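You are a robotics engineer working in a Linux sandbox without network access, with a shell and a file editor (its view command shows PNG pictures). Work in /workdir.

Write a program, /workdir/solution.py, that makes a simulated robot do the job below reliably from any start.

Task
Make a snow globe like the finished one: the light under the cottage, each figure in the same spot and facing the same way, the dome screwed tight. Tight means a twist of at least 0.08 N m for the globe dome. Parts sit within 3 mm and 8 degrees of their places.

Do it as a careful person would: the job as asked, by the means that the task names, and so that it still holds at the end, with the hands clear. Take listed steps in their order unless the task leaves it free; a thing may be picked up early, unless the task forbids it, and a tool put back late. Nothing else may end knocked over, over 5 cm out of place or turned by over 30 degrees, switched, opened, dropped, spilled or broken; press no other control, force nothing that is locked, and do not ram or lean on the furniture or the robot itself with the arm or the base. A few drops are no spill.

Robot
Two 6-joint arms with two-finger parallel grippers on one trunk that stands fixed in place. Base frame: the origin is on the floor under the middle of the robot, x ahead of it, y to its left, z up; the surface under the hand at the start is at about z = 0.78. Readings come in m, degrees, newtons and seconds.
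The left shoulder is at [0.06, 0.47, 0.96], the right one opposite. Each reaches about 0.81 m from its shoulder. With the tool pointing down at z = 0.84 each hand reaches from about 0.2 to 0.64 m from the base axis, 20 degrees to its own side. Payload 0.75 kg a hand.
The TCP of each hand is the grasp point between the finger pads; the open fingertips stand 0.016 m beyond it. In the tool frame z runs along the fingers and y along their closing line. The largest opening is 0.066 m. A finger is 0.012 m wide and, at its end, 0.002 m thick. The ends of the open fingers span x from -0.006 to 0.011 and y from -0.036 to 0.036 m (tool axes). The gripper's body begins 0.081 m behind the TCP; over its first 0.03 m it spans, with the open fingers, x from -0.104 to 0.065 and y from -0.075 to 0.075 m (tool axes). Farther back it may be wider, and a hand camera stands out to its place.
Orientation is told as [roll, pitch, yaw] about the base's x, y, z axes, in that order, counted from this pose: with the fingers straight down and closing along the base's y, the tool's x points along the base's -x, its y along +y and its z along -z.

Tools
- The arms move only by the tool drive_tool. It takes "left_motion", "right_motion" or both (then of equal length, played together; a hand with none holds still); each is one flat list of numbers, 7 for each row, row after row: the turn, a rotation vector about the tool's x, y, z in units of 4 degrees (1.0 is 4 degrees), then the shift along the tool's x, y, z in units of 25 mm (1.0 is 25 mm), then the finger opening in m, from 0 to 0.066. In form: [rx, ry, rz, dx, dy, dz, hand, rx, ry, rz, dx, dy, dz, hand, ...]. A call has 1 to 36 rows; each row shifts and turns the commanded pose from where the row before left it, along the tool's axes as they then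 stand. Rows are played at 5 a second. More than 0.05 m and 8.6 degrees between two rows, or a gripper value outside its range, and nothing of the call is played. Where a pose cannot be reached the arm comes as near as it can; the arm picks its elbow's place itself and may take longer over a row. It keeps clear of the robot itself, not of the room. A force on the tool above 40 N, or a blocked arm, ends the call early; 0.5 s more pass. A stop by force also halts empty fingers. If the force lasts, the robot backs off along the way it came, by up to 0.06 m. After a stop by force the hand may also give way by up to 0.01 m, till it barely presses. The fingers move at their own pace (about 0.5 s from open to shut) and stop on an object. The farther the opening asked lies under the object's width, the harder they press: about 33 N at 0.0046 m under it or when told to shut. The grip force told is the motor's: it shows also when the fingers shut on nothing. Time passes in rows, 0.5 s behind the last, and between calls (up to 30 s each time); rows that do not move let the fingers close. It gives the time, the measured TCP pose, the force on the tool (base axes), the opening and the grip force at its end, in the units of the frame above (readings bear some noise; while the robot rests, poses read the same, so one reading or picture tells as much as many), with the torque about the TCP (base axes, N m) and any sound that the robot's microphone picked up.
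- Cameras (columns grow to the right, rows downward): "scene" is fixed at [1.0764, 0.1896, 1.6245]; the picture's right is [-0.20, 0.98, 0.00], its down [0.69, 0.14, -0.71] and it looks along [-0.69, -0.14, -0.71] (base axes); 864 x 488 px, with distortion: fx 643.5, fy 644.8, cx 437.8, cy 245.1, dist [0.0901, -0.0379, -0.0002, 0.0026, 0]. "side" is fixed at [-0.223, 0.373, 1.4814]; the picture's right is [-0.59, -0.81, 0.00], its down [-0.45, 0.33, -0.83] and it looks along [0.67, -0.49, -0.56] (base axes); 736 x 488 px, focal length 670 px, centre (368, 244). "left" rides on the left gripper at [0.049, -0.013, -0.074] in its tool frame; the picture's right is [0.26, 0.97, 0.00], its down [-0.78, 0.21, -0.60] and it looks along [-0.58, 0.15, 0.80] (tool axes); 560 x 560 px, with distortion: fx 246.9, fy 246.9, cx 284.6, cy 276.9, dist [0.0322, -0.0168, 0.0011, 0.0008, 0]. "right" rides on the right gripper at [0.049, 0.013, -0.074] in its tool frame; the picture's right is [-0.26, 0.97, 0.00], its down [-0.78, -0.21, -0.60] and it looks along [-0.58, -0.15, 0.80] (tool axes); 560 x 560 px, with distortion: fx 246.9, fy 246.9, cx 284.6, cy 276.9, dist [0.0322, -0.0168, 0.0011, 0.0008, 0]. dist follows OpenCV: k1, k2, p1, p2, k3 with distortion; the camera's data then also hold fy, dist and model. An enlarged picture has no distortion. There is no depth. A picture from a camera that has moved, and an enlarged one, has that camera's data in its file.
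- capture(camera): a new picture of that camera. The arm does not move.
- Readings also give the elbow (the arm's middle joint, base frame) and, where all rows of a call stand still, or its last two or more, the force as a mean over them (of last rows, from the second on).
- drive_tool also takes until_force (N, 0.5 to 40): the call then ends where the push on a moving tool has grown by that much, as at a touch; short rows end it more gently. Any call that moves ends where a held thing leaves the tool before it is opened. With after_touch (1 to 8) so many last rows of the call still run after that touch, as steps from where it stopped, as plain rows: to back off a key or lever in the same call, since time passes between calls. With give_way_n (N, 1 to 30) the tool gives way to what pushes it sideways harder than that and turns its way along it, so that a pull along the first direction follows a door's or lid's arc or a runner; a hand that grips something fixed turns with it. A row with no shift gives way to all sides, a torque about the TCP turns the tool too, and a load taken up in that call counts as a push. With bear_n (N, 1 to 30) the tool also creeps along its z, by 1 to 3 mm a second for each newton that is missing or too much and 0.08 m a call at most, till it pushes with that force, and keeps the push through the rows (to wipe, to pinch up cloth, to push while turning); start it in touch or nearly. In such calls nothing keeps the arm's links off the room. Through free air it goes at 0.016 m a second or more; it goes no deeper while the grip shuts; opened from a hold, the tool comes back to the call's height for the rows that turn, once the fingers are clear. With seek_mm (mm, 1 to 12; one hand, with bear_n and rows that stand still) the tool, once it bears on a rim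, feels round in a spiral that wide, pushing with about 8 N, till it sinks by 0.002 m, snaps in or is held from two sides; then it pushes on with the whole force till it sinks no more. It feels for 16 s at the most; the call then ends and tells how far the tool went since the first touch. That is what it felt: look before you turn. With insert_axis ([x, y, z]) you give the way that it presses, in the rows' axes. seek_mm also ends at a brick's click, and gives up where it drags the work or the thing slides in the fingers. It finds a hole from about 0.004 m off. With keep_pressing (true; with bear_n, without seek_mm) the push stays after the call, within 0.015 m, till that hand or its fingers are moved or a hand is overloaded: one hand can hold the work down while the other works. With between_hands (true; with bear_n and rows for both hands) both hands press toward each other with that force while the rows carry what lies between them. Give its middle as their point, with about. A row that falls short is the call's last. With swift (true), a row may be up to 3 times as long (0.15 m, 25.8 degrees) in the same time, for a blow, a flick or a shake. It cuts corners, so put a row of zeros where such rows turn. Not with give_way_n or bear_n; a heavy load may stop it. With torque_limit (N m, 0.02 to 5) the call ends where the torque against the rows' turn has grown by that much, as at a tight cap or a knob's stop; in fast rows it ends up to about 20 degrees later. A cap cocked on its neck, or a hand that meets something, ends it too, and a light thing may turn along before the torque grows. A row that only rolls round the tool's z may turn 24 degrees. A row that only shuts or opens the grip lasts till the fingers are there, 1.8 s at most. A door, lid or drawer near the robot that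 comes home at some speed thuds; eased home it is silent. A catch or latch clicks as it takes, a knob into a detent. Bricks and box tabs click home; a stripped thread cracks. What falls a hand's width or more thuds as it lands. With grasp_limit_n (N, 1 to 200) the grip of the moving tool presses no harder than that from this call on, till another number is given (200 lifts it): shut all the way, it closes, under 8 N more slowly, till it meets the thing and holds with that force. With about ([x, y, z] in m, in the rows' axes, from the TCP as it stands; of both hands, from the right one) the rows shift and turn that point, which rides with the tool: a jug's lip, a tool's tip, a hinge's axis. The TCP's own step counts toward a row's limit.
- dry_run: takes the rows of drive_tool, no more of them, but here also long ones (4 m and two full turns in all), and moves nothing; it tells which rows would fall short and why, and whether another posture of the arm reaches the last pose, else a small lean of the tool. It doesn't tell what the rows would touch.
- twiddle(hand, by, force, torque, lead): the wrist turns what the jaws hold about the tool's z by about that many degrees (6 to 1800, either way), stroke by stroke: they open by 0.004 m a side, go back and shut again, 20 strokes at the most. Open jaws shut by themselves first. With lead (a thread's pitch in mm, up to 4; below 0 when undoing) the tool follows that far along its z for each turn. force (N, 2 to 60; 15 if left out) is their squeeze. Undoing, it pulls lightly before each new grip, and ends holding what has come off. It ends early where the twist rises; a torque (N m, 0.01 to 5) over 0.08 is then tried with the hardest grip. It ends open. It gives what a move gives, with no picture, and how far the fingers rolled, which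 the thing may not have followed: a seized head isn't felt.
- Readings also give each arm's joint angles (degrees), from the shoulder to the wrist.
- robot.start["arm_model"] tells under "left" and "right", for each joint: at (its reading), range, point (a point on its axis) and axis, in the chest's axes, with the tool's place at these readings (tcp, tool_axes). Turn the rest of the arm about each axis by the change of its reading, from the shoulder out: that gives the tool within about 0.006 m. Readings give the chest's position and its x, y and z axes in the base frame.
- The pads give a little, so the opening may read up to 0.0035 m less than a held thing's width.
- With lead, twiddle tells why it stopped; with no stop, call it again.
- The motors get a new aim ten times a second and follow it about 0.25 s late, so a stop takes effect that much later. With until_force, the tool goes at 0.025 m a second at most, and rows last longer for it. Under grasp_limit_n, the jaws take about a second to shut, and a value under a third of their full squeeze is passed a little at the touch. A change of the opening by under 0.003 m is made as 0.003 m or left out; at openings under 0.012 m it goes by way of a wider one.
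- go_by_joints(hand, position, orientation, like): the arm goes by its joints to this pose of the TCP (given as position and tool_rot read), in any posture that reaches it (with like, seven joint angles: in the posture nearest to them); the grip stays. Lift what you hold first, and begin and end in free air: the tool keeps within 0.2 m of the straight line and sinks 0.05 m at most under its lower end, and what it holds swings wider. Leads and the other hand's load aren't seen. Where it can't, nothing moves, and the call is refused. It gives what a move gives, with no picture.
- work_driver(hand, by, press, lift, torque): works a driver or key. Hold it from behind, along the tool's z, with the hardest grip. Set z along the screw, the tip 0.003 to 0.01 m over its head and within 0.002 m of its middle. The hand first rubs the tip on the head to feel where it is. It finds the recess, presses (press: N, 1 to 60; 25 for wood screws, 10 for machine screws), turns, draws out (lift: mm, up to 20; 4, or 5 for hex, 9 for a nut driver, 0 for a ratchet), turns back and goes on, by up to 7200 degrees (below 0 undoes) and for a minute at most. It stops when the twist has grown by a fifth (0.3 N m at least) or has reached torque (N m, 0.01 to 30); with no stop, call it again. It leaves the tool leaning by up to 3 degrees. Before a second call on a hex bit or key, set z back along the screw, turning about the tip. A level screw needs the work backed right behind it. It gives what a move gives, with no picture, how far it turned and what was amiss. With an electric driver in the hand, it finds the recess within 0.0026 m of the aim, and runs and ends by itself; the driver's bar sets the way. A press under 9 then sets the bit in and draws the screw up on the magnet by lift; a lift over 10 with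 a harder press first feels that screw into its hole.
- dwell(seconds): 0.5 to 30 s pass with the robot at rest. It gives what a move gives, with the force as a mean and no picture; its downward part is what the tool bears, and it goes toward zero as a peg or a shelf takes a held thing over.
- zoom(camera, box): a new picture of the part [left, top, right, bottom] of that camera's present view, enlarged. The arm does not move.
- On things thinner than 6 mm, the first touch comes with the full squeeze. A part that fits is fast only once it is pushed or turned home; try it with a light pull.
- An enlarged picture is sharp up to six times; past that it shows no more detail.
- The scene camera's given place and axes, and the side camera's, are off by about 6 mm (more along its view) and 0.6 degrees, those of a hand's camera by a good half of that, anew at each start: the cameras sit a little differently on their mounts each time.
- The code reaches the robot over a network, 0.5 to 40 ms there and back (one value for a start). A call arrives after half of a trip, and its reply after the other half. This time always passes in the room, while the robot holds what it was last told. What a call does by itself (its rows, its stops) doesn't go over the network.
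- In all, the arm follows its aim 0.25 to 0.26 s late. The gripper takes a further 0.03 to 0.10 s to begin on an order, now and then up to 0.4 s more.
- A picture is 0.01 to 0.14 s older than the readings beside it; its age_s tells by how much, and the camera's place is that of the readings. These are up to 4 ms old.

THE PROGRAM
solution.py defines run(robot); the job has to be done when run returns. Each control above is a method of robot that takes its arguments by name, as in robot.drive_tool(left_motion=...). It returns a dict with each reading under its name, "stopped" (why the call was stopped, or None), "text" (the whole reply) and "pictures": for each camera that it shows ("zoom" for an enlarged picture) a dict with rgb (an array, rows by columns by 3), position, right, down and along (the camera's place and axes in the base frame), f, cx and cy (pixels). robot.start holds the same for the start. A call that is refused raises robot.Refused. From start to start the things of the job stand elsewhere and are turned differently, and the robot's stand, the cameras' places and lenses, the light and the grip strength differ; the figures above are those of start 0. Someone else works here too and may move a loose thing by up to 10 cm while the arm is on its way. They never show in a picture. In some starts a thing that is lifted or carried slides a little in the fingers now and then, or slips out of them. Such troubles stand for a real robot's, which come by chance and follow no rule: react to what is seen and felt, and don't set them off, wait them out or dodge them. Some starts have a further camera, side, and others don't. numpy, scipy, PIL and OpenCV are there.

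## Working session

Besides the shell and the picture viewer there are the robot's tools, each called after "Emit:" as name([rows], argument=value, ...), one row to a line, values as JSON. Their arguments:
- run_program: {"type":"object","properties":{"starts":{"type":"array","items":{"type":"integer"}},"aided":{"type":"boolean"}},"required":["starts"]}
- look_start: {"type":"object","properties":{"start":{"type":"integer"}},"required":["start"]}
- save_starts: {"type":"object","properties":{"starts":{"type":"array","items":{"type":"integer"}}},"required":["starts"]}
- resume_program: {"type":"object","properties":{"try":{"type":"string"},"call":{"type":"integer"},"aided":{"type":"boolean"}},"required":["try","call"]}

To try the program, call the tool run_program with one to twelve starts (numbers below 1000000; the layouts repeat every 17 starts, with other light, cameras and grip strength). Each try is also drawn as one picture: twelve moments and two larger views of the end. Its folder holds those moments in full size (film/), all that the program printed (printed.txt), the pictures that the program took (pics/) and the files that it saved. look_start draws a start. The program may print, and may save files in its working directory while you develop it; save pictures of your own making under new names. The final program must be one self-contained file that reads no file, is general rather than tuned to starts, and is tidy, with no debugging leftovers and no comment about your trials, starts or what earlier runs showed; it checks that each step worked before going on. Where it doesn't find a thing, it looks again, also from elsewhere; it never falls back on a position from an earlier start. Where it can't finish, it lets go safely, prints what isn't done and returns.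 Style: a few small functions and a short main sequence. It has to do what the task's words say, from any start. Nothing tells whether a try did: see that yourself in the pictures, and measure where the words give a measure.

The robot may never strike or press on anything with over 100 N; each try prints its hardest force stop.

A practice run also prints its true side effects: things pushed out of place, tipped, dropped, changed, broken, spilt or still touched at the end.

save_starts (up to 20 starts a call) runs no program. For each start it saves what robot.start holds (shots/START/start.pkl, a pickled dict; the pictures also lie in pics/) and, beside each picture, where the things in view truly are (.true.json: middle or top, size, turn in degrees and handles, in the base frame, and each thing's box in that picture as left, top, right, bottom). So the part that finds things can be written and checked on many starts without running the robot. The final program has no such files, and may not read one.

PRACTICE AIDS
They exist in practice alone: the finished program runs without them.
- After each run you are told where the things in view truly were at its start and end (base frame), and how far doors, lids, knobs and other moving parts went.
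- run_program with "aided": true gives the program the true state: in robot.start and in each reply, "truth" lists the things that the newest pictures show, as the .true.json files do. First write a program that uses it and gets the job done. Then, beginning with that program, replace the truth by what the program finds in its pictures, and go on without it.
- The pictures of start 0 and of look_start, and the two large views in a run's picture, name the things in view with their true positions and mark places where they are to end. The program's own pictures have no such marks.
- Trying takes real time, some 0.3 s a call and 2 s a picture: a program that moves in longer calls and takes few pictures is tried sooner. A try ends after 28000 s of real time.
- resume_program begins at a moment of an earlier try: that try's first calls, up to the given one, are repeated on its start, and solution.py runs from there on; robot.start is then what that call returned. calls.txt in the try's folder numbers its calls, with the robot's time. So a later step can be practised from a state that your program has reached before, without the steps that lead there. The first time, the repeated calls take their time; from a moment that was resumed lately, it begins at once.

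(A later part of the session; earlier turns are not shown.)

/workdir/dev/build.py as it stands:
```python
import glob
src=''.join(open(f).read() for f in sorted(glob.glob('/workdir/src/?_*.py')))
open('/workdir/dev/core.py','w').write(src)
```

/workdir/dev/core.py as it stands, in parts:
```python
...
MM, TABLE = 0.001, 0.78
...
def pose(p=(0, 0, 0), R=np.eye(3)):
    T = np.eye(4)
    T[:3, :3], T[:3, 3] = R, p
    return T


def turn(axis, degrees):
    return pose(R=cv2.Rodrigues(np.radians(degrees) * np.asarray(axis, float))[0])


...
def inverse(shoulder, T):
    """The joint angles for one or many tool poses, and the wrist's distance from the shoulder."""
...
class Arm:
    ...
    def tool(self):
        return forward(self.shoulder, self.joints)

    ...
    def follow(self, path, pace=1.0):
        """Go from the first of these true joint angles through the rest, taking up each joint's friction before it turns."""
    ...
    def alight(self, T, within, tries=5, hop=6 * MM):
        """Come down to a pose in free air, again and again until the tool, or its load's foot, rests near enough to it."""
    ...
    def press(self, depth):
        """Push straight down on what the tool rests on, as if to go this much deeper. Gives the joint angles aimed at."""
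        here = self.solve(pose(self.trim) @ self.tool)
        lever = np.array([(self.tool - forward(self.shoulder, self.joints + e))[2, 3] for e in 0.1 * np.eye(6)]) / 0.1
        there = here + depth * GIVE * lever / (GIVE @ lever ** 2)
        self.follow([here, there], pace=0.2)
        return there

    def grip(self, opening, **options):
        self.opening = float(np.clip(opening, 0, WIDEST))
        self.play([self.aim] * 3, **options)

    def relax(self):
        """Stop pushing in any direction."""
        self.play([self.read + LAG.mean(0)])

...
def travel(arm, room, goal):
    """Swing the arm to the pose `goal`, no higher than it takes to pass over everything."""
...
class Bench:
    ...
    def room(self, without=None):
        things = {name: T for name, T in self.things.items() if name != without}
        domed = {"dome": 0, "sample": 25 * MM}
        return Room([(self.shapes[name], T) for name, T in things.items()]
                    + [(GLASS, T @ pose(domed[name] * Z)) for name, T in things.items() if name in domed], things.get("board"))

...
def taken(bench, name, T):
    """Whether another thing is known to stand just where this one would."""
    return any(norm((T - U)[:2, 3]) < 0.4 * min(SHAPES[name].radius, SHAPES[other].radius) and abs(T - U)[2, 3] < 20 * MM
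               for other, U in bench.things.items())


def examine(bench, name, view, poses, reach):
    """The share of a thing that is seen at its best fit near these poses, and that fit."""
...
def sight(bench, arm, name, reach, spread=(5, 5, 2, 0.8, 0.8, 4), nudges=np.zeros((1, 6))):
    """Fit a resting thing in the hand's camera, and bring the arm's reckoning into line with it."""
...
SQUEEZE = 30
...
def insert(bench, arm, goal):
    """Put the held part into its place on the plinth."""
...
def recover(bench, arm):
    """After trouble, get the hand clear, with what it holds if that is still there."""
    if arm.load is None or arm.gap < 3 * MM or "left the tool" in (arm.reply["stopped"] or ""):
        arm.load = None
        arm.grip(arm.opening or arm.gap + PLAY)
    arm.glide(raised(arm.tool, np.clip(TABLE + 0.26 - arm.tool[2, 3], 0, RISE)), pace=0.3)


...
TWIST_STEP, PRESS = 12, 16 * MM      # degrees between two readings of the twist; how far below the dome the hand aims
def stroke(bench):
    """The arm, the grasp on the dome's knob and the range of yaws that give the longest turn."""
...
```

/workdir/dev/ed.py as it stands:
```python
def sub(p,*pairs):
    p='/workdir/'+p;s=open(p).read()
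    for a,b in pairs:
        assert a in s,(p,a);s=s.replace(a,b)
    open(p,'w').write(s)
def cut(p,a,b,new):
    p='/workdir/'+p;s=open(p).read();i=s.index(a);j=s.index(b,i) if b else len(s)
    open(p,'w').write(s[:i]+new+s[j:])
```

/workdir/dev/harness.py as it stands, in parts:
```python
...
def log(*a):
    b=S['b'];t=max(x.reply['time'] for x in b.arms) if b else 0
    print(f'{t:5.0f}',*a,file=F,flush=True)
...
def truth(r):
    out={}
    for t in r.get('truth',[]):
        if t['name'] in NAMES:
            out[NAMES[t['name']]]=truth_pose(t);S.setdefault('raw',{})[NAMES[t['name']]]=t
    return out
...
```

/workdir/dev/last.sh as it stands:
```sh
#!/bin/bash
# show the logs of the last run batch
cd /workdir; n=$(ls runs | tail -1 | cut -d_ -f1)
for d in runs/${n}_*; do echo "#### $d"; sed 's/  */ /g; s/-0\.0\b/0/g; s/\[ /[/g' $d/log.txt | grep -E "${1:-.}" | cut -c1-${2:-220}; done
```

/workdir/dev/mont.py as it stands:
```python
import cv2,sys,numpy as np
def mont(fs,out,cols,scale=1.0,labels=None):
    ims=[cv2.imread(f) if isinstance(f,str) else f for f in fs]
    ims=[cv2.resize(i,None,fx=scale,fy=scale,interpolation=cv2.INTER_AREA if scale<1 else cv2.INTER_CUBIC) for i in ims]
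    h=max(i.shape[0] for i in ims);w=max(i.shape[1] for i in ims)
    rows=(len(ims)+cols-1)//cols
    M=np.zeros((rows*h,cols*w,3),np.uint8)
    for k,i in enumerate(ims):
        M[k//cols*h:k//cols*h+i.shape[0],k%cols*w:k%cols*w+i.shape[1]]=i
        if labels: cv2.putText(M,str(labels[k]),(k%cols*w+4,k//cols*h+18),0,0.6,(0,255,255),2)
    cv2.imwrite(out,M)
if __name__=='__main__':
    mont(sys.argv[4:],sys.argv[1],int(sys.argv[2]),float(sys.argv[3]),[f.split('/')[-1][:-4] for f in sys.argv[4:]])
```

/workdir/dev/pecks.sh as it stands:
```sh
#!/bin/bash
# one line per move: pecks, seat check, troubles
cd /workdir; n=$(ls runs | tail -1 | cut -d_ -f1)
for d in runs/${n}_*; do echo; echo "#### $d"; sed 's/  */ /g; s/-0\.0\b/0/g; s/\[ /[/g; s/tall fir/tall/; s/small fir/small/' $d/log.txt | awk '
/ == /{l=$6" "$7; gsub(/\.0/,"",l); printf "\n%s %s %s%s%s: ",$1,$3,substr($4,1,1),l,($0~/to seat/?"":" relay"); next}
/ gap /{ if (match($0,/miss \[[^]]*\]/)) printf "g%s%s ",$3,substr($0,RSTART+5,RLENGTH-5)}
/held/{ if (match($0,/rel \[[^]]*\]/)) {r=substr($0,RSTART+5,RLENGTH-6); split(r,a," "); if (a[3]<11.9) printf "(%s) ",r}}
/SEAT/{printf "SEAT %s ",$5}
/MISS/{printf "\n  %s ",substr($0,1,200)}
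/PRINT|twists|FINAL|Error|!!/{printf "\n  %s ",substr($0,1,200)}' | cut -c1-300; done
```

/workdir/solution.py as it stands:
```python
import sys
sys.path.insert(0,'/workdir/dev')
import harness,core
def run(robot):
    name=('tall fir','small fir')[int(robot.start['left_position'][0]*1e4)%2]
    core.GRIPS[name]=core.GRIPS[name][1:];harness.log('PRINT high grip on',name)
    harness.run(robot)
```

```bash
cd /workdir; R=runs/049_start226; sed 's/  */ /g' $R/log.txt | awk '$1>=483 && $1<=575' | cut -c1-200; python3 dev/mont.py dev/m1.png 3 1 $R/v058*.jpg $R/v059*.jpg $R/v060*.jpg $R/v061*.jpg $R/v062*.jpg $R/v063*.jpg; sed 's/  */ /g' runs/049_start233/log.txt | awk '$1>=700' | grep -v " v[0-9]* dome" | cut -c1-200; grep -h "SURVEY" runs/049_start23[35]/log.txt | cut -c1-150 | grep lan
```

```text
 483 == lantern left lean [10.0 10.0] w 0.014 from [0.405, 0.156, 0.786] to [0.376, 0.1, 0.796] 1.4s
 490 v57 lantern 0.70 shift [ 1.1 -8.1] [ 0.0 0.0 1.6 0.2 -0.0 4.7]
 498 v58 lantern 0.61 shift [-0.1 -0.1] [ 0.0 0.0 0.5 -0.1 -0.0 -0.5]
 507 gap 12.2 F 33.3 miss [-0.4 -0.2 0.3] trim [ 2.7 -1.6 3.3]
 528 before letting go TRUE rel [201.5 85.8 -10.3] yaw 162 tilt 0 pl [0.475, -0.117] 102.0
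 528 after TRUE rel [201.7 86.7 -10.3] yaw 162 tilt 0 pl [0.475, -0.117] 102.0
 531 CP 251 survey
 574 SURVEY v63 lan MISS29 | lan MISS30 | lan MISS26 | lan MISS31 | lan MISS19
 574 PRINT Trying again: the lantern or the plinth is nowhere to be seen
 574 CP 280 survey
 702 v90 plinth 0.26 shift [ 0.3 -0.4] held 0.51 moved 0.3,0.1 rel [ 1.2 -2.2 46.8] tilt [0.1 0.4] Fz 6.2 miss [ 1.6 -0.5 1.3] then [0.0 0.0 0.0]
 707 v91 plinth 0.30 shift [ 0.5 -0.1] held 0.48 moved 0.4,0.2 rel [ 0.7 0.4 17.4] tilt [-0.1 0.1] Fz 7.1 miss [ 0.8 1.2 -0.0] then [0.0 0.0 0.0]
 715 v92 plinth 0.35 shift [-0.3 0.2] held 0.45 moved 1.4,0.7 rel [-0.3 -0.3 7.1] tilt [-0.4 -0.5] Fz 9.0 miss [0.0 1.1 0.1] then [ 0.6 0.4 -5.9]
 719 v93 plinth 0.34 shift [-0.0 -0.3] held 0.46 moved 1.3,0.6 rel [-0.2 -0.2 6.8] tilt [-0.3 -0.3] Fz 10.6 miss [0.0 1.1 0.1] then [-0.4 0.3 -6.3]
 727 before letting go TRUE rel [0.0 1.0 7.5] yaw -74 tilt 1 pl [0.459, -0.082] 0.0
 727 after TRUE rel [0.0 0.0 6.5] yaw -74 tilt 0 pl [0.459, -0.082] 0.0
 728 v94 plinth 0.29 shift [-0.4 0.1] [ 0.0 0.0 -0.9 0.7 -0.5 0.1]
 732 v95 SEAT dome 0.43 [-0.2 -0.2 7.1] tilt 0.4 yaw 0.4
 732 CP 411 survey
 737 CP 413 screw
 753 gap 24.4 F 32.7 miss [-0.3 0.7 -0.9] trim [-0.8 -0.4 8.9]
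 770 twists 9 10 8 7 3 6 6 6 4 5 7 7 1 False Fz -0.2 dome 0.88 pl 6.0 [0.461, -0.086]
 790 gap 24.1 F 33.0 miss [-0.2 -0.4 -4.4] trim [-1.0 -0.3 7.3]
 808 twists 11 10 6 10 7 4 4 2 4 2 1 1 1 False Fz 3.0 dome 0.878 pl 11.0 [0.465, -0.091]
 826 gap 24.9 F 33.1 miss [0.6 0.2 0.4] trim [-1.3 0.1 5.7]
 842 twists 8 4 6 9 2 5 3 8 -1 5 3 1 8 False Fz 4.0 dome 0.876 pl 17.0 [0.471, -0.093]
 864 gap 24.9 F 32.5 miss [-1.3 0.0 -1.2] trim [-0.4 0.1 12.1]
 876 twists 8 3 11 17 18 6 24 40 True Fz 1.4 dome 0.876 pl -19.0 [0.474, -0.093]
 890 gap 24.6 F 32.6 miss [-0.7 0.1 -2.3] trim [ 0.3 0.3 12.9]
 894 twists 25 44 True Fz 11.6 dome 0.876 pl -41.0 [0.475, -0.091]
 903 twists height 0.4
 909 PRINT The snow globe is finished.
 909 FINAL lig ok cot ok tal ok sma ok dee ok lan ok dom ok plinth [0.475, -0.091] -41.0
 909 END
  474 SURVEY v64 tal 93 0.477,0.044,0 | lan 73 0.311,-0.038,0
```

View /workdir/dev/m1.png

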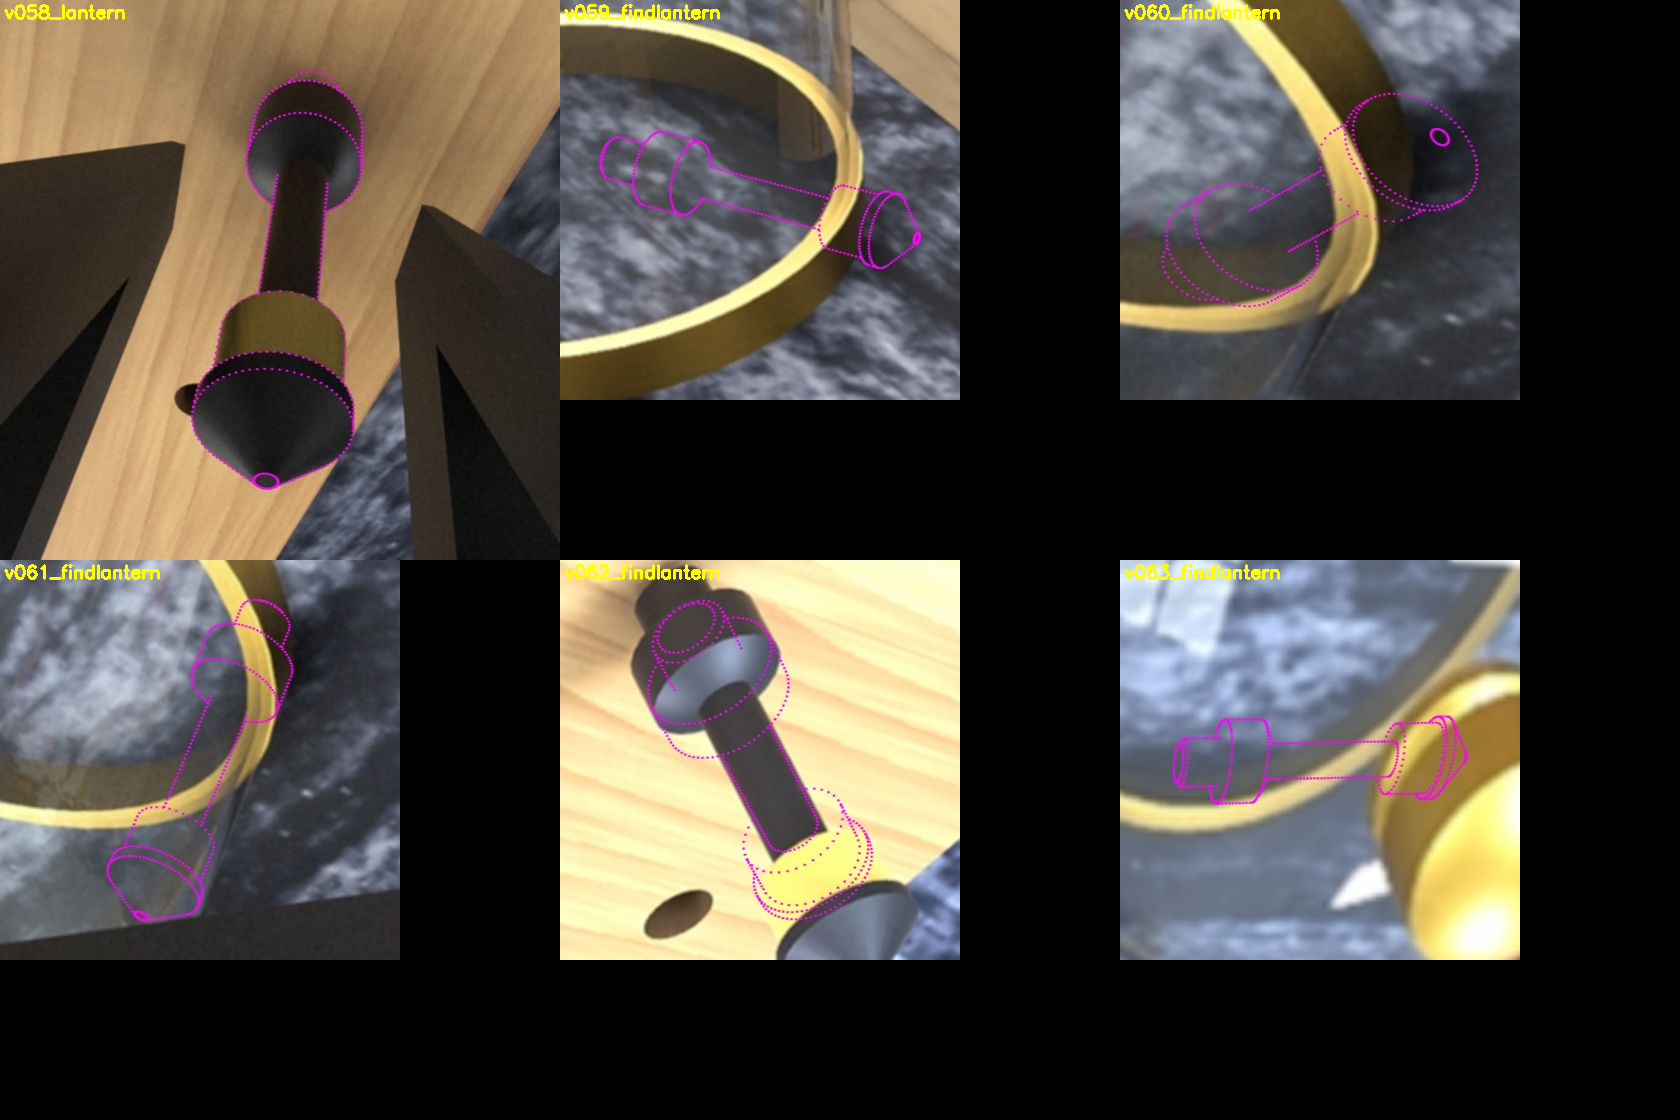

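```bash
cd /workdir/dev; cat > /tmp/e.py <<'E'
from ed import *
sub('src/f_bench.py',('''               for other, U in bench.things.items())


def examine''','''               for other, U in bench.things.items() if other != "board")


def examine'''))
E
PYTHONPATH=. python3 /tmp/e.py; python3 build.py; cat > undo.py <<'E'
import sys
sys.path.insert(0,'/workdir/dev')
import harness,core
from core import *
def undo(bench):
    arm,grasp,yaws=stroke(bench);mid=yaws[len(yaws)*2//3]
    target=lambda yaw,above=0: pose(bench.things["dome"][:3,3]+above*Z)@turn(Z,yaw)@grasp
    arm.opening=50*MM;travel(arm,bench.room(),target(mid,30*MM));sight(bench,arm,"dome",25*MM)
    arm.alight(target(mid),1.2*MM,tries=3);sight(bench,arm,"dome",5*MM);arm.alight(target(mid),1.2*MM,tries=2)
    arm.grip(0,grasp_limit_n=SQUEEZE)
    path=inverse(arm.shoulder,np.array([target(y) for y in mid+np.arange(0,61,3)]))[0];path+=arm.press(PRESS)-path[0];o=[];t0=None
    for step in zip(path,path[1:]):
        arm.follow(step);tw=arm.tool[:3,2]@arm.reply[arm.side+"_torque"]/-arm.tool[2,2]
        harness.truth(arm.robot.capture(camera='scene'));d,p=(harness.S['raw'][n]['yaw'] for n in('dome','plinth'));t0=t0 or (d,p)
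        o.append(f"{tw*100:.0f}({(d-p-t0[0]+t0[1]+180)%360-180:.0f},{(p-t0[1]+180)%360-180:.0f})")
    harness.log('PRINT undo',*o);arm.relax();arm.grip(50*MM);recover(bench,arm)
def run(robot):
    harness.run(robot)
    if 'screwing' in harness.S['b'].done: undo(harness.S['b'])
E
cp undo.py ../solution.py
```

```text
(no output)
```

Emit:
run_program(starts=[226,229,230,241], aided=true)

```text
start 226: the program ran to its end; ended at 1344 s after 656 calls; force stops 0; side effects: none; picture: runs/050_start226/film.png
truly, at the start (base frame, m): globe plinth middle [0.477, -0.115, 0.798], turned 102.0 degrees; button light middle [0.316, -0.174, 0.792], turned 172.0 degrees; toy cottage middle [0.497, 0.074, 0.8], turned -76.0 degrees; tall fir middle [0.336, -0.048, 0.818], turned -103.0 degrees; small fir middle [0.464, 0.205, 0.807], turned 8.0 degrees; toy deer middle [0.343, 0.081, 0.81], turned -85.0 degrees; toy lantern middle [0.408, 0.143, 0.819], turned -85.0 degrees; globe dome middle [0.362, -0.274, 0.85], turned -89.0 degrees; figure board middle [0.378, 0.085, 0.788], turned -85.0 degrees; finished snow globe middle [0.456, -0.433, 0.863], turned -76.0 degrees; soft dusting brush middle [0.574, -0.36, 0.785], turned -87.0 degrees; clear wrapper middle [0.637, 0.022, 0.785], its own corners [[0.603, 0.026, 0.78], [0.611, 0.002, 0.78], [0.67, 0.025, 0.78], [0.665, 0.039, 0.781]], 72% lying open; paste spatula middle [0.726, -0.056, 0.787], turned -147.0 degrees; flat paintbrush middle [0.609, -0.35, 0.785], turned -82.0 degrees; small sorting dish middle [0.675, -0.24, 0.793], turned -90.0 degrees
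truly, at the end (base frame, m): globe plinth middle [0.471, -0.118, 0.798], turned 106.0 degrees; button light middle [0.45, -0.123, 0.817], turned -149.0 degrees; toy cottage middle [0.45, -0.124, 0.832], turned 106.0 degrees; tall fir middle [0.473, -0.154, 0.844], turned -90.0 degrees; small fir middle [0.454, -0.086, 0.833], turned 32.0 degrees; toy deer middle [0.502, -0.123, 0.83], turned 105.0 degrees; toy lantern middle [0.494, -0.089, 0.839], turned -94.0 degrees; globe dome middle [0.471, -0.118, 0.876], turned 136.0 degrees; paste spatula middle [0.726, -0.056, 0.787], turned -147.0 degrees; figure board middle [0.381, 0.083, 0.788], turned -85.0 degrees; clear wrapper middle [0.637, 0.022, 0.785], its own corners [[0.603, 0.026, 0.78], [0.611, 0.002, 0.78], [0.67, 0.025, 0.78], [0.665, 0.039, 0.781]], 72% lying open; small sorting dish middle [0.675, -0.24, 0.793], turned -90.0 degrees; soft dusting brush middle [0.574, -0.36, 0.785], turned -87.0 degrees; flat paintbrush middle [0.609, -0.35, 0.785], turned -82.0 degrees; fine paintbrush middle [0.7, 0.0, 0.783], turned 23.0 degrees; finished snow globe middle [0.456, -0.433, 0.863], turned -76.0 degrees
Trying again: the plinth is not where it was
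Trying again: the plinth is not where it was
Trying again: the plinth is not where it was
The snow globe is finished.

start 229: the program did not end by itself; ended at 631 s after 318 calls; force stops 0; side effects: globe cottage on the floor; picture: runs/050_start229/film.png
truly, at the start (base frame, m): globe plinth middle [0.491, -0.079, 0.798], turned -86.0 degrees; button light middle [0.364, 0.091, 0.792], turned -138.0 degrees; toy cottage middle [0.511, 0.065, 0.816], turned 50.0 degrees; tall fir middle [0.615, 0.081, 0.818], turned 163.0 degrees; small fir middle [0.435, -0.216, 0.807], turned -156.0 degrees; toy deer middle [0.421, 0.117, 0.81], turned -91.0 degrees; toy lantern middle [0.492, 0.172, 0.819], turned -91.0 degrees; globe dome middle [0.528, -0.245, 0.85], turned 177.0 degrees; figure board middle [0.456, 0.118, 0.788], turned -91.0 degrees; finished snow globe middle [0.45, -0.431, 0.863], turned -71.0 degrees; clear wrapper middle [0.687, 0.022, 0.785], its own corners [[0.653, 0.026, 0.78], [0.661, 0.002, 0.78], [0.72, 0.025, 0.78], [0.715, 0.039, 0.781]], 72% lying open
truly, at the end (base frame, m): globe plinth middle [0.491, -0.079, 0.798], turned -86.0 degrees; button light middle [0.513, -0.077, 0.817], turned -159.0 degrees; toy cottage middle [1.236, -0.138, 0.015], turned -71.0 degrees; tall fir middle [0.615, 0.081, 0.818], turned 163.0 degrees; small fir middle [0.435, -0.216, 0.807], turned -156.0 degrees; toy deer middle [0.421, 0.117, 0.81], turned -91.0 degrees; toy lantern middle [0.492, 0.172, 0.819], turned -91.0 degrees; globe dome middle [0.503, -0.297, 0.85], turned 177.0 degrees; finished snow globe middle [0.45, -0.431, 0.863], turned -71.0 degrees; soft dusting brush middle [0.624, -0.36, 0.785],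 turned -87.0 degrees; flat paintbrush middle [0.659, -0.35, 0.785], turned -82.0 degrees
Trying again: the cottage or the plinth is nowhere to be seen
Trying again: the cottage or the plinth is nowhere to be seen
Trying again: the cottage or the plinth is nowhere to be seen
Trying again: the cottage or the plinth is nowhere to be seen
Trying again: the cottage or the plinth is nowhere to be seen
Trying again: the cottage or the plinth is nowhere to be seen

start 230: the program ran to its end; ended at 1006 s after 596 calls; force stops 0; side effects: none; picture: runs/050_start230/film.png
truly, at the start (base frame, m): globe plinth middle [0.454, -0.096, 0.798], turned -86.0 degrees; button light middle [0.486, 0.132, 0.792], turned -5.0 degrees; toy cottage middle [0.492, 0.195, 0.8], turned -84.0 degrees; tall fir middle [0.347, 0.251, 0.818], turned -164.0 degrees; small fir middle [0.321, -0.024, 0.807], turned -10.0 degrees; toy deer middle [0.365, 0.099, 0.81], turned -90.0 degrees; toy lantern middle [0.435, 0.155, 0.819], turned -90.0 degrees; globe dome middle [0.446, -0.275, 0.85], turned -111.0 degrees; figure board middle [0.4, 0.1, 0.788], turned -90.0 degrees; clear wrapper middle [0.637, 0.022, 0.785], its own corners [[0.603, 0.026, 0.78], [0.611, 0.001, 0.78], [0.67, 0.025, 0.78], [0.665, 0.039, 0.781]], 72% lying open; finished snow globe middle [0.46, -0.457, 0.863], turned -95.0 degrees; soft dusting brush middle [0.574, -0.36, 0.785], turned -87.0 degrees; paste spatula middle [0.726, -0.056, 0.787], turned -147.0 degrees; flat paintbrush middle [0.609, -0.35, 0.785], turned -82.0 degrees; small sorting dish middle [0.675, -0.24, 0.793], turned -90.0 degrees; fine paintbrush middle [0.7, 0.0, 0.783], turned 23.0 degrees
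truly, at the end (base frame, m): globe plinth middle [0.453, -0.098, 0.798], turned -91.0 degrees; button light middle [0.476, -0.098, 0.817], turned 10.0 degrees; toy cottage middle [0.475, -0.099, 0.832], turned -92.0 degrees; tall fir middle [0.462, -0.062, 0.844], turned -120.0 degrees; small fir middle [0.461, -0.134, 0.833], turned -14.0 degrees; toy deer middle [0.425, -0.084, 0.83], turned -91.0 degrees; toy lantern middle [0.423, -0.119, 0.839], turned 165.0 degrees; globe dome middle [0.453, -0.098, 0.876], turned -161.0 degrees; figure board middle [0.402, 0.099, 0.788], turned -90.0 degrees; clear wrapper middle [0.637, 0.022, 0.785], its own corners [[0.603, 0.026, 0.78], [0.611, 0.001, 0.78], [0.67, 0.025, 0.78], [0.665, 0.039, 0.781]], 72% lying open; paste spatula middle [0.726, -0.056, 0.787], turned -147.0 degrees; small sorting dish middle [0.675, -0.24, 0.793], turned -90.0 degrees; fine paintbrush middle [0.7, 0.0, 0.783], turned 23.0 degrees; soft dusting brush middle [0.574, -0.36, 0.785], turned -87.0 degrees; flat paintbrush middle [0.609, -0.35, 0.785], turned -82.0 degrees; finished snow globe middle [0.46, -0.457, 0.863], turned -95.0 degrees
The snow globe is finished.

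start 241: the program ran to its end; ended at 895 s after 481 calls; force stops 0; side effects: none; picture: runs/050_start241/film.png
truly, at the start (base frame, m): globe plinth middle [0.365, -0.176, 0.798], turned 180.0 degrees; button light middle [0.481, -0.04, 0.792], turned 101.0 degrees; toy cottage middle [0.472, 0.112, 0.8], turned -68.0 degrees; tall fir middle [0.409, 0.251, 0.818], turned -139.0 degrees; small fir middle [0.461, -0.266, 0.807], turned -163.0 degrees; toy deer middle [0.312, 0.026, 0.81], turned -88.0 degrees; toy lantern middle [0.38, 0.085, 0.819], turned -88.0 degrees; globe dome middle [0.344, -0.337, 0.85], turned -13.0 degrees; figure board middle [0.347, 0.028, 0.788], turned -88.0 degrees; finished snow globe middle [0.327, -0.503, 0.863], turned -85.0 degrees; soft dusting brush middle [0.524, -0.41, 0.785], turned -87.0 degrees; flat paintbrush middle [0.559, -0.4, 0.785], turned -82.0 degrees; clear wrapper middle [0.587, -0.028, 0.785], its own corners [[0.553, -0.024, 0.78], [0.561, -0.049, 0.78], [0.62, -0.025, 0.78], [0.615, -0.011, 0.781]], 72% lying open; small sorting dish middle [0.625, -0.29, 0.793], turned -90.0 degrees; fine paintbrush middle [0.65, -0.05, 0.783], turned 23.0 degrees; snow paint jar lid middle [0.73, -0.3, 0.838], turned -130.0 degrees
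truly, at the end (base frame, m): globe plinth middle [0.368, -0.178, 0.798], turned 174.0 degrees; button light middle [0.366, -0.199, 0.817], turned 13.0 degrees; toy cottage middle [0.365, -0.2, 0.832], turned 174.0 degrees; tall fir middle [0.402, -0.19, 0.844], turned 136.0 degrees; small fir middle [0.331, -0.182, 0.833], turned -101.0 degrees; toy deer middle [0.384, -0.152, 0.83], turned 174.0 degrees; toy lantern middle [0.349, -0.146, 0.839], turned 176.0 degrees; globe dome middle [0.368, -0.178, 0.876], turned -6.0 degrees; figure board middle [0.348, 0.029, 0.788], turned -89.0 degrees; paste spatula middle [0.676, -0.106, 0.787], turned -147.0 degrees; clear wrapper middle [0.587, -0.028, 0.785], its own corners [[0.553, -0.024, 0.78], [0.561, -0.049, 0.78], [0.62, -0.025, 0.78], [0.615, -0.011, 0.781]], 72% lying open; small sorting dish middle [0.625, -0.29, 0.793], turned -90.0 degrees; soft dusting brush middle [0.524, -0.41, 0.785], turned -87.0 degrees; flat paintbrush middle [0.559, -0.4, 0.785], turned -82.0 degrees; finished snow globe middle [0.327, -0.503, 0.863], turned -85.0 degrees; foam tape roll middle [0.599, 0.459, 0.785], turned -90.0 degrees
The snow globe is finished.
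```

```bash
cd /workdir; dev/pecks.sh | grep -v "twists [0-9-]" | grep -v undo | cut -c1-160; dev/last.sh 'undo|twists.*True' 300
```

```text
#### runs/050_start226

9 light r[20 20]: 
44 light r[20 20]: g14.5[0.6 0.3 -2.1] (-1.7 0.0 -0.6) (-2.0 -0.2 -0.6) SEAT 0.83 
105 cottage l[21 20] relay: 
125 cottage l[31 30] relay: g35.7[-0.5 0.5 -0.7] 
187 cottage r[20 20]: g36.8[-0.2 0.2 1.2] (-2.5 -0.3 10.6) (0.5 1.5 -1.0) (0.5 1.4 -1.0) SEAT 0.56 
255 deer l[10 10] relay: g7.5[-0.3 0.4 1.4] 
309 deer r[20 20]: g7.5[-0.6 0 0.9] (1.1 0 1.7) (0.7 0.0 -1.3) SEAT 0.30 
382 small l[40 40]: g20.3[-0.1 -0.4 -0.9] (0.2 0.0 5.3) (-0.2 0.2 0.4) SEAT 0.73 
463 lantern l[10 10] relay: g12.5[1.0 -0.3 -0.4] 
520 lantern r[-20 -20]: g12.5[0.9 0.2 -0.8] (0.5 1.0 3.0) (1.1 0.8 -0.3) SEAT 0.38 
582 tall r[20 20]: g24.1[0.6 0.7 0.1] (-0.1 -0.7 4.8) (0.3 -0.9 0.2) SEAT 0.77 
652 dome r[20 20]: g24.9[0.2 -0.1 0.7] 
   735 PRINT Trying again: the plinth is not where it was 
   821 PRINT Trying again: the plinth is not where it was (-3.2 -2.7 11.3) (-3.2 -2.7 11.3) (-2.2 -4.9 11.2) 
   932 PRINT Trying again: the plinth is not where it was 
983 dome r[40 40]: 
1009 dome r[40 40]: g24.4[-1.4 0.3 1.7] (-1.0 0.2 9.2) (-0.4 -0.1 9.5) (-1.6 -2.1 7.4) (-0.4 0.6 8.9) (-0.7 0.3 7.2) (-0.4 0.2 7.0) SEAT 0.59 g24.9[0.8 0.3 3.6]
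   1293 twists height 0 
   1300 PRINT The snow globe is finished. 
   1300 FINAL lig ok cot ok tal ok sma ok dee ok lan ok dom ok plinth [0.473, -0.118] 105.0 g24.9[2.3 -1.6 6.2] 

#### runs/050_start229

9 light r[29 30]: 
44 light r[29 30]: g14.3[-0.6 -0.7 -0.8] (-0.5 2.4 -0.1) (-0.3 2.8 -0.6) SEAT 0.57 
112 cottage l[21 20] relay: 
139 cottage l[21 20] relay: g36.7[0.7 -0.1 1.2] 
   199 !! heard: thud, thud, thud 
   271 SURVEY v32 cot MISS30 | cot MISS23 | cot MISS18 | cot MISS16 | cot MISS40 
   271 PRINT Trying again: the cottage or the plinth is nowhere to be seen 
   334 SURVEY v37 cot MISS26 | cot MISS19 | cot MISS15 | cot MISS20 | cot MISS42 
   334 PRINT Trying again: the cottage or the plinth is nowhere to be seen 
   395 SURVEY v42 cot MISS29 | cot MISS22 | cot MISS16 | cot MISS28 | cot MISS34 
   395 PRINT Trying again: the cottage or the plinth is nowhere to be seen 
   457 SURVEY v47 cot MISS28 | cot MISS26 | cot MISS14 | cot MISS24 | cot MISS39 
   457 PRINT Trying again: the cottage or the plinth is nowhere to be seen 
   516 SURVEY v52 cot MISS28 | cot MISS26 | cot MISS17 | cot MISS22 | cot MISS35 
   516 PRINT Trying again: the cottage or the plinth is nowhere to be seen 
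   576 SURVEY v57 cot MISS27 | cot MISS16 | cot MISS12 | cot MISS16 | cot MISS40 
   576 PRINT Trying again: the cottage or the plinth is nowhere to be seen 
   625 SURVEY v62 cot MISS28 | cot MISS25 | cot MISS16 | cot MISS20 | cot 55 0.397,-0.462,18 y-165 tilt89 

#### runs/050_start230

9 light l[1 0] relay: 
40 light l[10 10] relay: g14.3[-0.5 0.3 -0.9] 
104 light r[30 29]: 
127 light r[20 20]: g14.3[-0.9 0.2 -0.5] (-0.9 -0.2 11.7) (1.9 1.9 -0.4) (1.5 2.3 -0.9) SEAT 0.71 
204 cottage l[10 10] relay: g37.0[1.2 2.2 1.5] 
275 cottage r[30 30]: g37.0[0 0 1.6] (-0.2 -0.4 11.1) (-0.3 0.6 1.8) (-0.5 0.3 1.0) SEAT 0.75 
344 deer l[40 40]: g7.6[-1.0 1.6 -2.5] (-0.8 -0.3 7.9) (0 0.3 0.1) SEAT 0.37 
431 small r[10 10]: g20.5[-0.4 0.7 -1.0] (-0.5 0.6 4.4) (-0.1 0.4 0.0) SEAT 0.70 
509 lantern l[9 10] relay: g12.4[-0.4 -0.5 0.5] 
563 lantern r[20 20]: g12.4[-0.1 -0.6 -0.6] (0.3 0.0 3.6) (-0.5 0.8 -0.7) SEAT 0.89 
629 tall l[30 30]: g24.0[-0.3 0.5 0.6] (0.9 3.5 9.7) (1.0 0.6 8.7) (-0.4 -0.4 0.7) SEAT 0.84 
730 dome r[19 20]: g24.6[-0.2 0.7 0.9] (-0.1 -0.2 7.7) (0 -0.3 8.3) SEAT 0.44 g24.8[-0.7 0.3 -4.0] 
   954 twists height -0.3 
   962 PRINT The snow globe is finished. 
   962 FINAL lig ok cot ok tal ok sma ok dee ok lan ok dom ok plinth [0.454, -0.098] -92.0 g24.6[-1.1 0.7 3.7] 

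#### runs/050_start241

9 light r[20 19]: 
42 light r[20 20]: g14.1[0.4 -1.7 -2.6] (-0.6 0.4 -0.2) (-1.3 1.4 -1.2) SEAT 0.68 
117 cottage l[19 20] relay: 
138 cottage l[21 20] relay: g36.9[-0.1 -0.8 -0.9] 
198 cottage r[10 10]: g36.9[-0.7 0.1 -0.1] (-1.0 0.8 11.3) (0.3 0.6 -1.1) (0.3 0.6 -1.3) SEAT 0.82 
250 deer r[10 10]: g7.5[-1.2 -0.1 -2.4] (0.3 -0.1 2.9) (-0.3 -0.2 1.4) SEAT 0.60 
318 small r[20 20]: g20.1[0.2 0.5 -0.3] (0.2 0.7 3.4) (-0.4 0.6 -0.3) SEAT 0.76 
372 lantern r[30 30]: g12.3[0.6 -0.6 0.4] (1.9 -3.2 8.5) (-0.5 -2.8 8.6) (-0.6 -0.2 7.5) (-1.5 -0.9 -0.5) SEAT 0.80 
489 tall l[10 10] relay: g24.6[0.1 0.9 0.3] 
552 tall r[30 30]: g24.3[-0.2 -0.4 -1.3] (0.3 -0.6 2.3) (0.6 -0.3 0) SEAT 0.75 
632 dome r[10 10]: g24.3[0.8 0.1 0.6] (0.3 0.1 6.5) (0.3 0.2 6.5) SEAT 0.51 g24.3[0.5 -0.2 1.1] 
   850 twists height 0.5 
   858 PRINT The snow globe is finished. 
   858 FINAL lig ok cot ok tal ok sma ok dee ok lan ok dom ok plinth [0.368, -0.178] 174.0 g24.9[-0.3 0.2 1.3] 
#### runs/050_start226
 1256 twists 6 9 4 7 5 10 4 7 5 4 6 6 1 5 4 7 5 8 14 19 49 True Fz 16.2 dome 0.876 pl 105.0 [0.473, -0.117]
 1284 twists 46 True Fz 13.1 dome 0.876 pl 105.0 [0.473, -0.118]
 1336 PRINT undo 24(0,0) 24(3,0) 24(7,0) 22(9,0) 21(13,0) 15(16,0) 14(19,0) 11(21,0) 8(25,0) 9(28,0) 7(31,0) 7(34,0) 7(37,0) 10(40,0) 6(43,0) 8(46,0) 5(49,0) 7(52,0) 4(55,0) 3(58,0)
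#### runs/050_start229
#### runs/050_start230
 920 twists 10 3 6 8 6 2 6 10 10 9 6 5 6 7 5 8 7 13 13 19 18 66 True Fz 14.1 dome 0.876 pl -92.0 [0.454, -0.097]
 945 twists 60 True Fz 10.8 dome 0.876 pl -92.0 [0.454, -0.098]
 999 PRINT undo 20(0,0) 24(3,0) 19(6,0) 20(9,0) 15(12,0) 12(15,1) 11(17,1) 14(20,1) 10(24,1) 11(27,1) 6(30,1) 13(33,1) 8(36,1) 1(39,1) 11(42,1) 9(45,1) 10(48,1) 13(50,1) 10(53,1) 10(56,1)
#### runs/050_start241
 810 twists 14 5 7 8 3 7 5 10 8 11 6 3 11 11 9 6 12 8 14 24 56 True Fz 20.5 dome 0.876 pl 176.0 [0.367, -0.176]
 842 twists 56 True Fz 18.5 dome 0.876 pl 174.0 [0.368, -0.178]
 889 PRINT undo 25(0,0) 25(3,0) 21(6,0) 20(9,0) 13(12,0) 9(16,0) 13(18,0) 7(22,0) 12(25,0) 6(28,0) 12(31,0) 4(34,0) 5(37,0) 4(40,0) 9(42,0) 4(46,0) 3(49,0) 1(52,0) 10(54,0) 3(58,0)
```

```bash
cd /workdir; R=runs/050_start229; sed 's/  */ /g' $R/log.txt | awk '$1>=100 && $1<=272' | cut -c1-200; tail -3 $R/log.txt | cut -c1-200; tail -3 $R/calls.txt; awk '$2>=160 && $2<=215' $R/calls.txt | tr '\n' ';'; ls $R/film; python3 dev/mont.py dev/m1.png 3 0.8 $R/v02[2-7]*.jpg
```

```text
 103 before letting go TRUE rel [-0.4 1.1 -0.0] yaw -73 tilt 0 pl [0.491, -0.079] -86.0
 103 after TRUE rel [-0.5 0.1 -0.0] yaw -73 tilt 0 pl [0.491, -0.079] -86.0
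 104 v21 plinth 0.76 shift [0.3 0.4] [ 0.0 0.0 0.0 0.0 -0.0 -0.0]
 107 v22 SEAT light 0.57 [-0.6 0.2 -0.1] tilt 0.3 yaw 0.1
 107 CP 69 survey
 112 == cottage left lean [21.0 20.0] w 0.038 from [0.512, 0.068, 0.796] to [0.251, -0.031, 0.78] 12.1s
 132 fingers [-7.3 0.3 9.3] 0.55 [-7.2 0.4 8.7] 0.67 [-7.2 0.7 9.2] 0.72 rival 0.61
 132 v23 board 0.89 shift [-7.4 -8.4] [ 0.0 0.0 0.4 -0.0 -0.1 1.5]
 132 v24 board 0.89 shift [0.0 0.6] [ 0.0 0.0 -0.5 0.1 0.0 -0.1]
 132 prepared left cam [ 7.2 -0.4 -9.2] off [-0.0 0.3 0.1 3.3 -1.3 0.3] sh [-7.4 -7.8 0.0]
 132 CP 80 survey
 139 == cottage left lean [21.0 20.0] w 0.038 from [0.512, 0.068, 0.796] to [0.251, -0.071, 0.78] 10.8s
 156 v25 cottage 0.94 shift [-1.0 -0.7] [ 0.0 0.0 -2.1 1.8 1.4 1.2]
 158 v26 cottage 0.94 shift [-0.0 0.1] [ 0.0 0.0 -0.1 0.2 0.1 0.1]
 164 v27 cottage 0.77 shift [ 0.8 -0.1] [0.0 0.0 0.5 0.1 0.1 0.1]
 178 gap 36.7 F 26.1 miss [ 0.7 -0.1 1.2] trim [ 1.3 -1.0 4.3]
 199 !! heard: thud, thud, thud
 202 before letting go TRUE rel [ -27.9 -263.6 -37.5] yaw 130 tilt 1 pl [0.491, -0.079] -86.0
 202 after TRUE rel [ 110.8 717.1 -817.5] yaw 15 tilt 137 pl [0.491, -0.079] -86.0
 204 CP 105 survey
 271 SURVEY v32 cot MISS30 | cot MISS23 | cot MISS18 | cot MISS16 | cot MISS40
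 271 PRINT Trying again: the cottage or the plinth is nowhere to be seen
 271 CP 136 survey
  576 PRINT Trying again: the cottage or the plinth is nowhere to be seen
  576 CP 289 survey
  625 SURVEY v62 cot MISS28 | cot MISS25 | cot MISS16 | cot MISS20 | cot 55 0.397,-0.462,18 y-165 tilt89
316 625.2 s zoom
317 630.6 s zoom
318 631.1 s zoom
88 164.3 s drive_tool;89 164.4 s zoom;90 166.0 s drive_tool;91 169.8 s drive_tool;92 173.3 s drive_tool;93 176.3 s drive_tool;94 177.6 s drive_tool;95 181.4 s drive_tool;96 183.9 s drive_tool;97 188.5 s drive_tool;98 192.7 s drive_tool;99 192.7 s zoom;100 195.1 s drive_tool;101 197.3 s drive_tool;102 198.0 s drive_tool;103 199.4 s drive_tool;104 201.5 s drive_tool;105 204.1 s drive_tool;106 210.5 s drive_tool;107 210.5 s capture;108 210.8 s zoom;109 210.9 s zoom;110 210.9 s zoom;111 211.0 s zoom;112 211.0 s zoom;113 211.0 s zoom;114 211.1 s zoom;00_0s.png
01_35s.png
02_58s.png
03_95s.png
04_139s.png
05_195s.png
06_238s.png
07_323s.png
08_418s.png
09_516s.png
10_572s.png
11_631s.png
```

View /workdir/dev/m1.png

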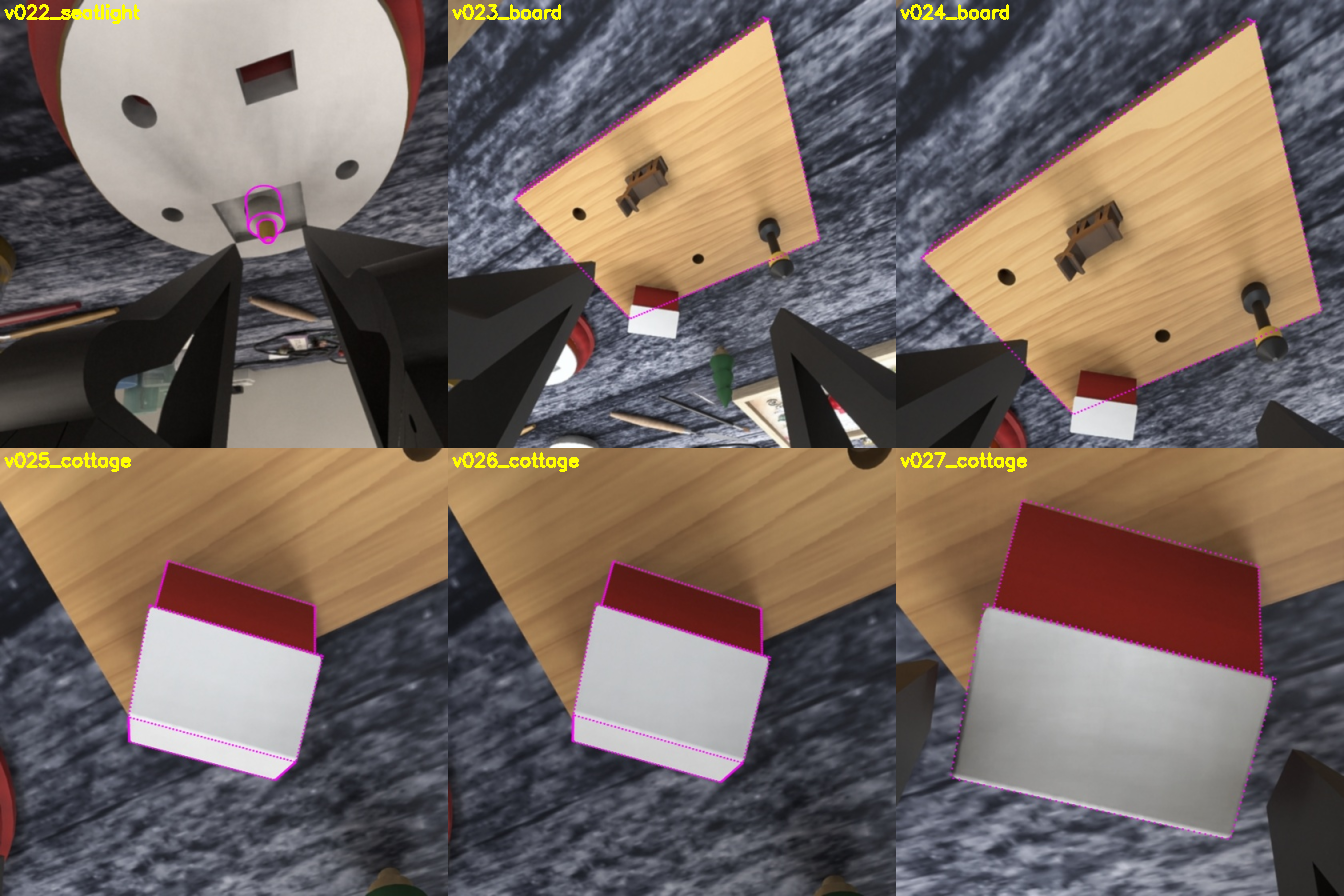

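```bash
cd /workdir; R=runs/050_start229; grep SURVEY $R/log.txt | head -2 | cut -c1-420; python3 dev/mont.py dev/m1.png 3 1 $R/v002*.jpg $R/v003*.jpg $R/v062*.jpg $R/film/05_195s.png; dmesg 2>/dev/null | tail -3; free -m
```

```text
    9 SURVEY v10 pli 68 0.492,-0.075,0 y-86 | sam 51 0.449,-0.425,1 y0 | dom 74 0.528,-0.240,0 | boa 82 0.458,0.121,0 y89 | cot 95 0.512,0.068,16 y50 | tal 90 0.616,0.084,0 | sma 86 0.435,-0.211,0 | lan 83 0.493,0.175,6 | dee 54 0.243,-0.429,0 y47 | lig 84 0.365,0.094,0
   44 SURVEY v13 dom 70 0.503,-0.291,0
               total        used        free      shared  buff/cache   available
Mem:            3984         392        3519          13         311        3592
Swap:              0           0           0
```

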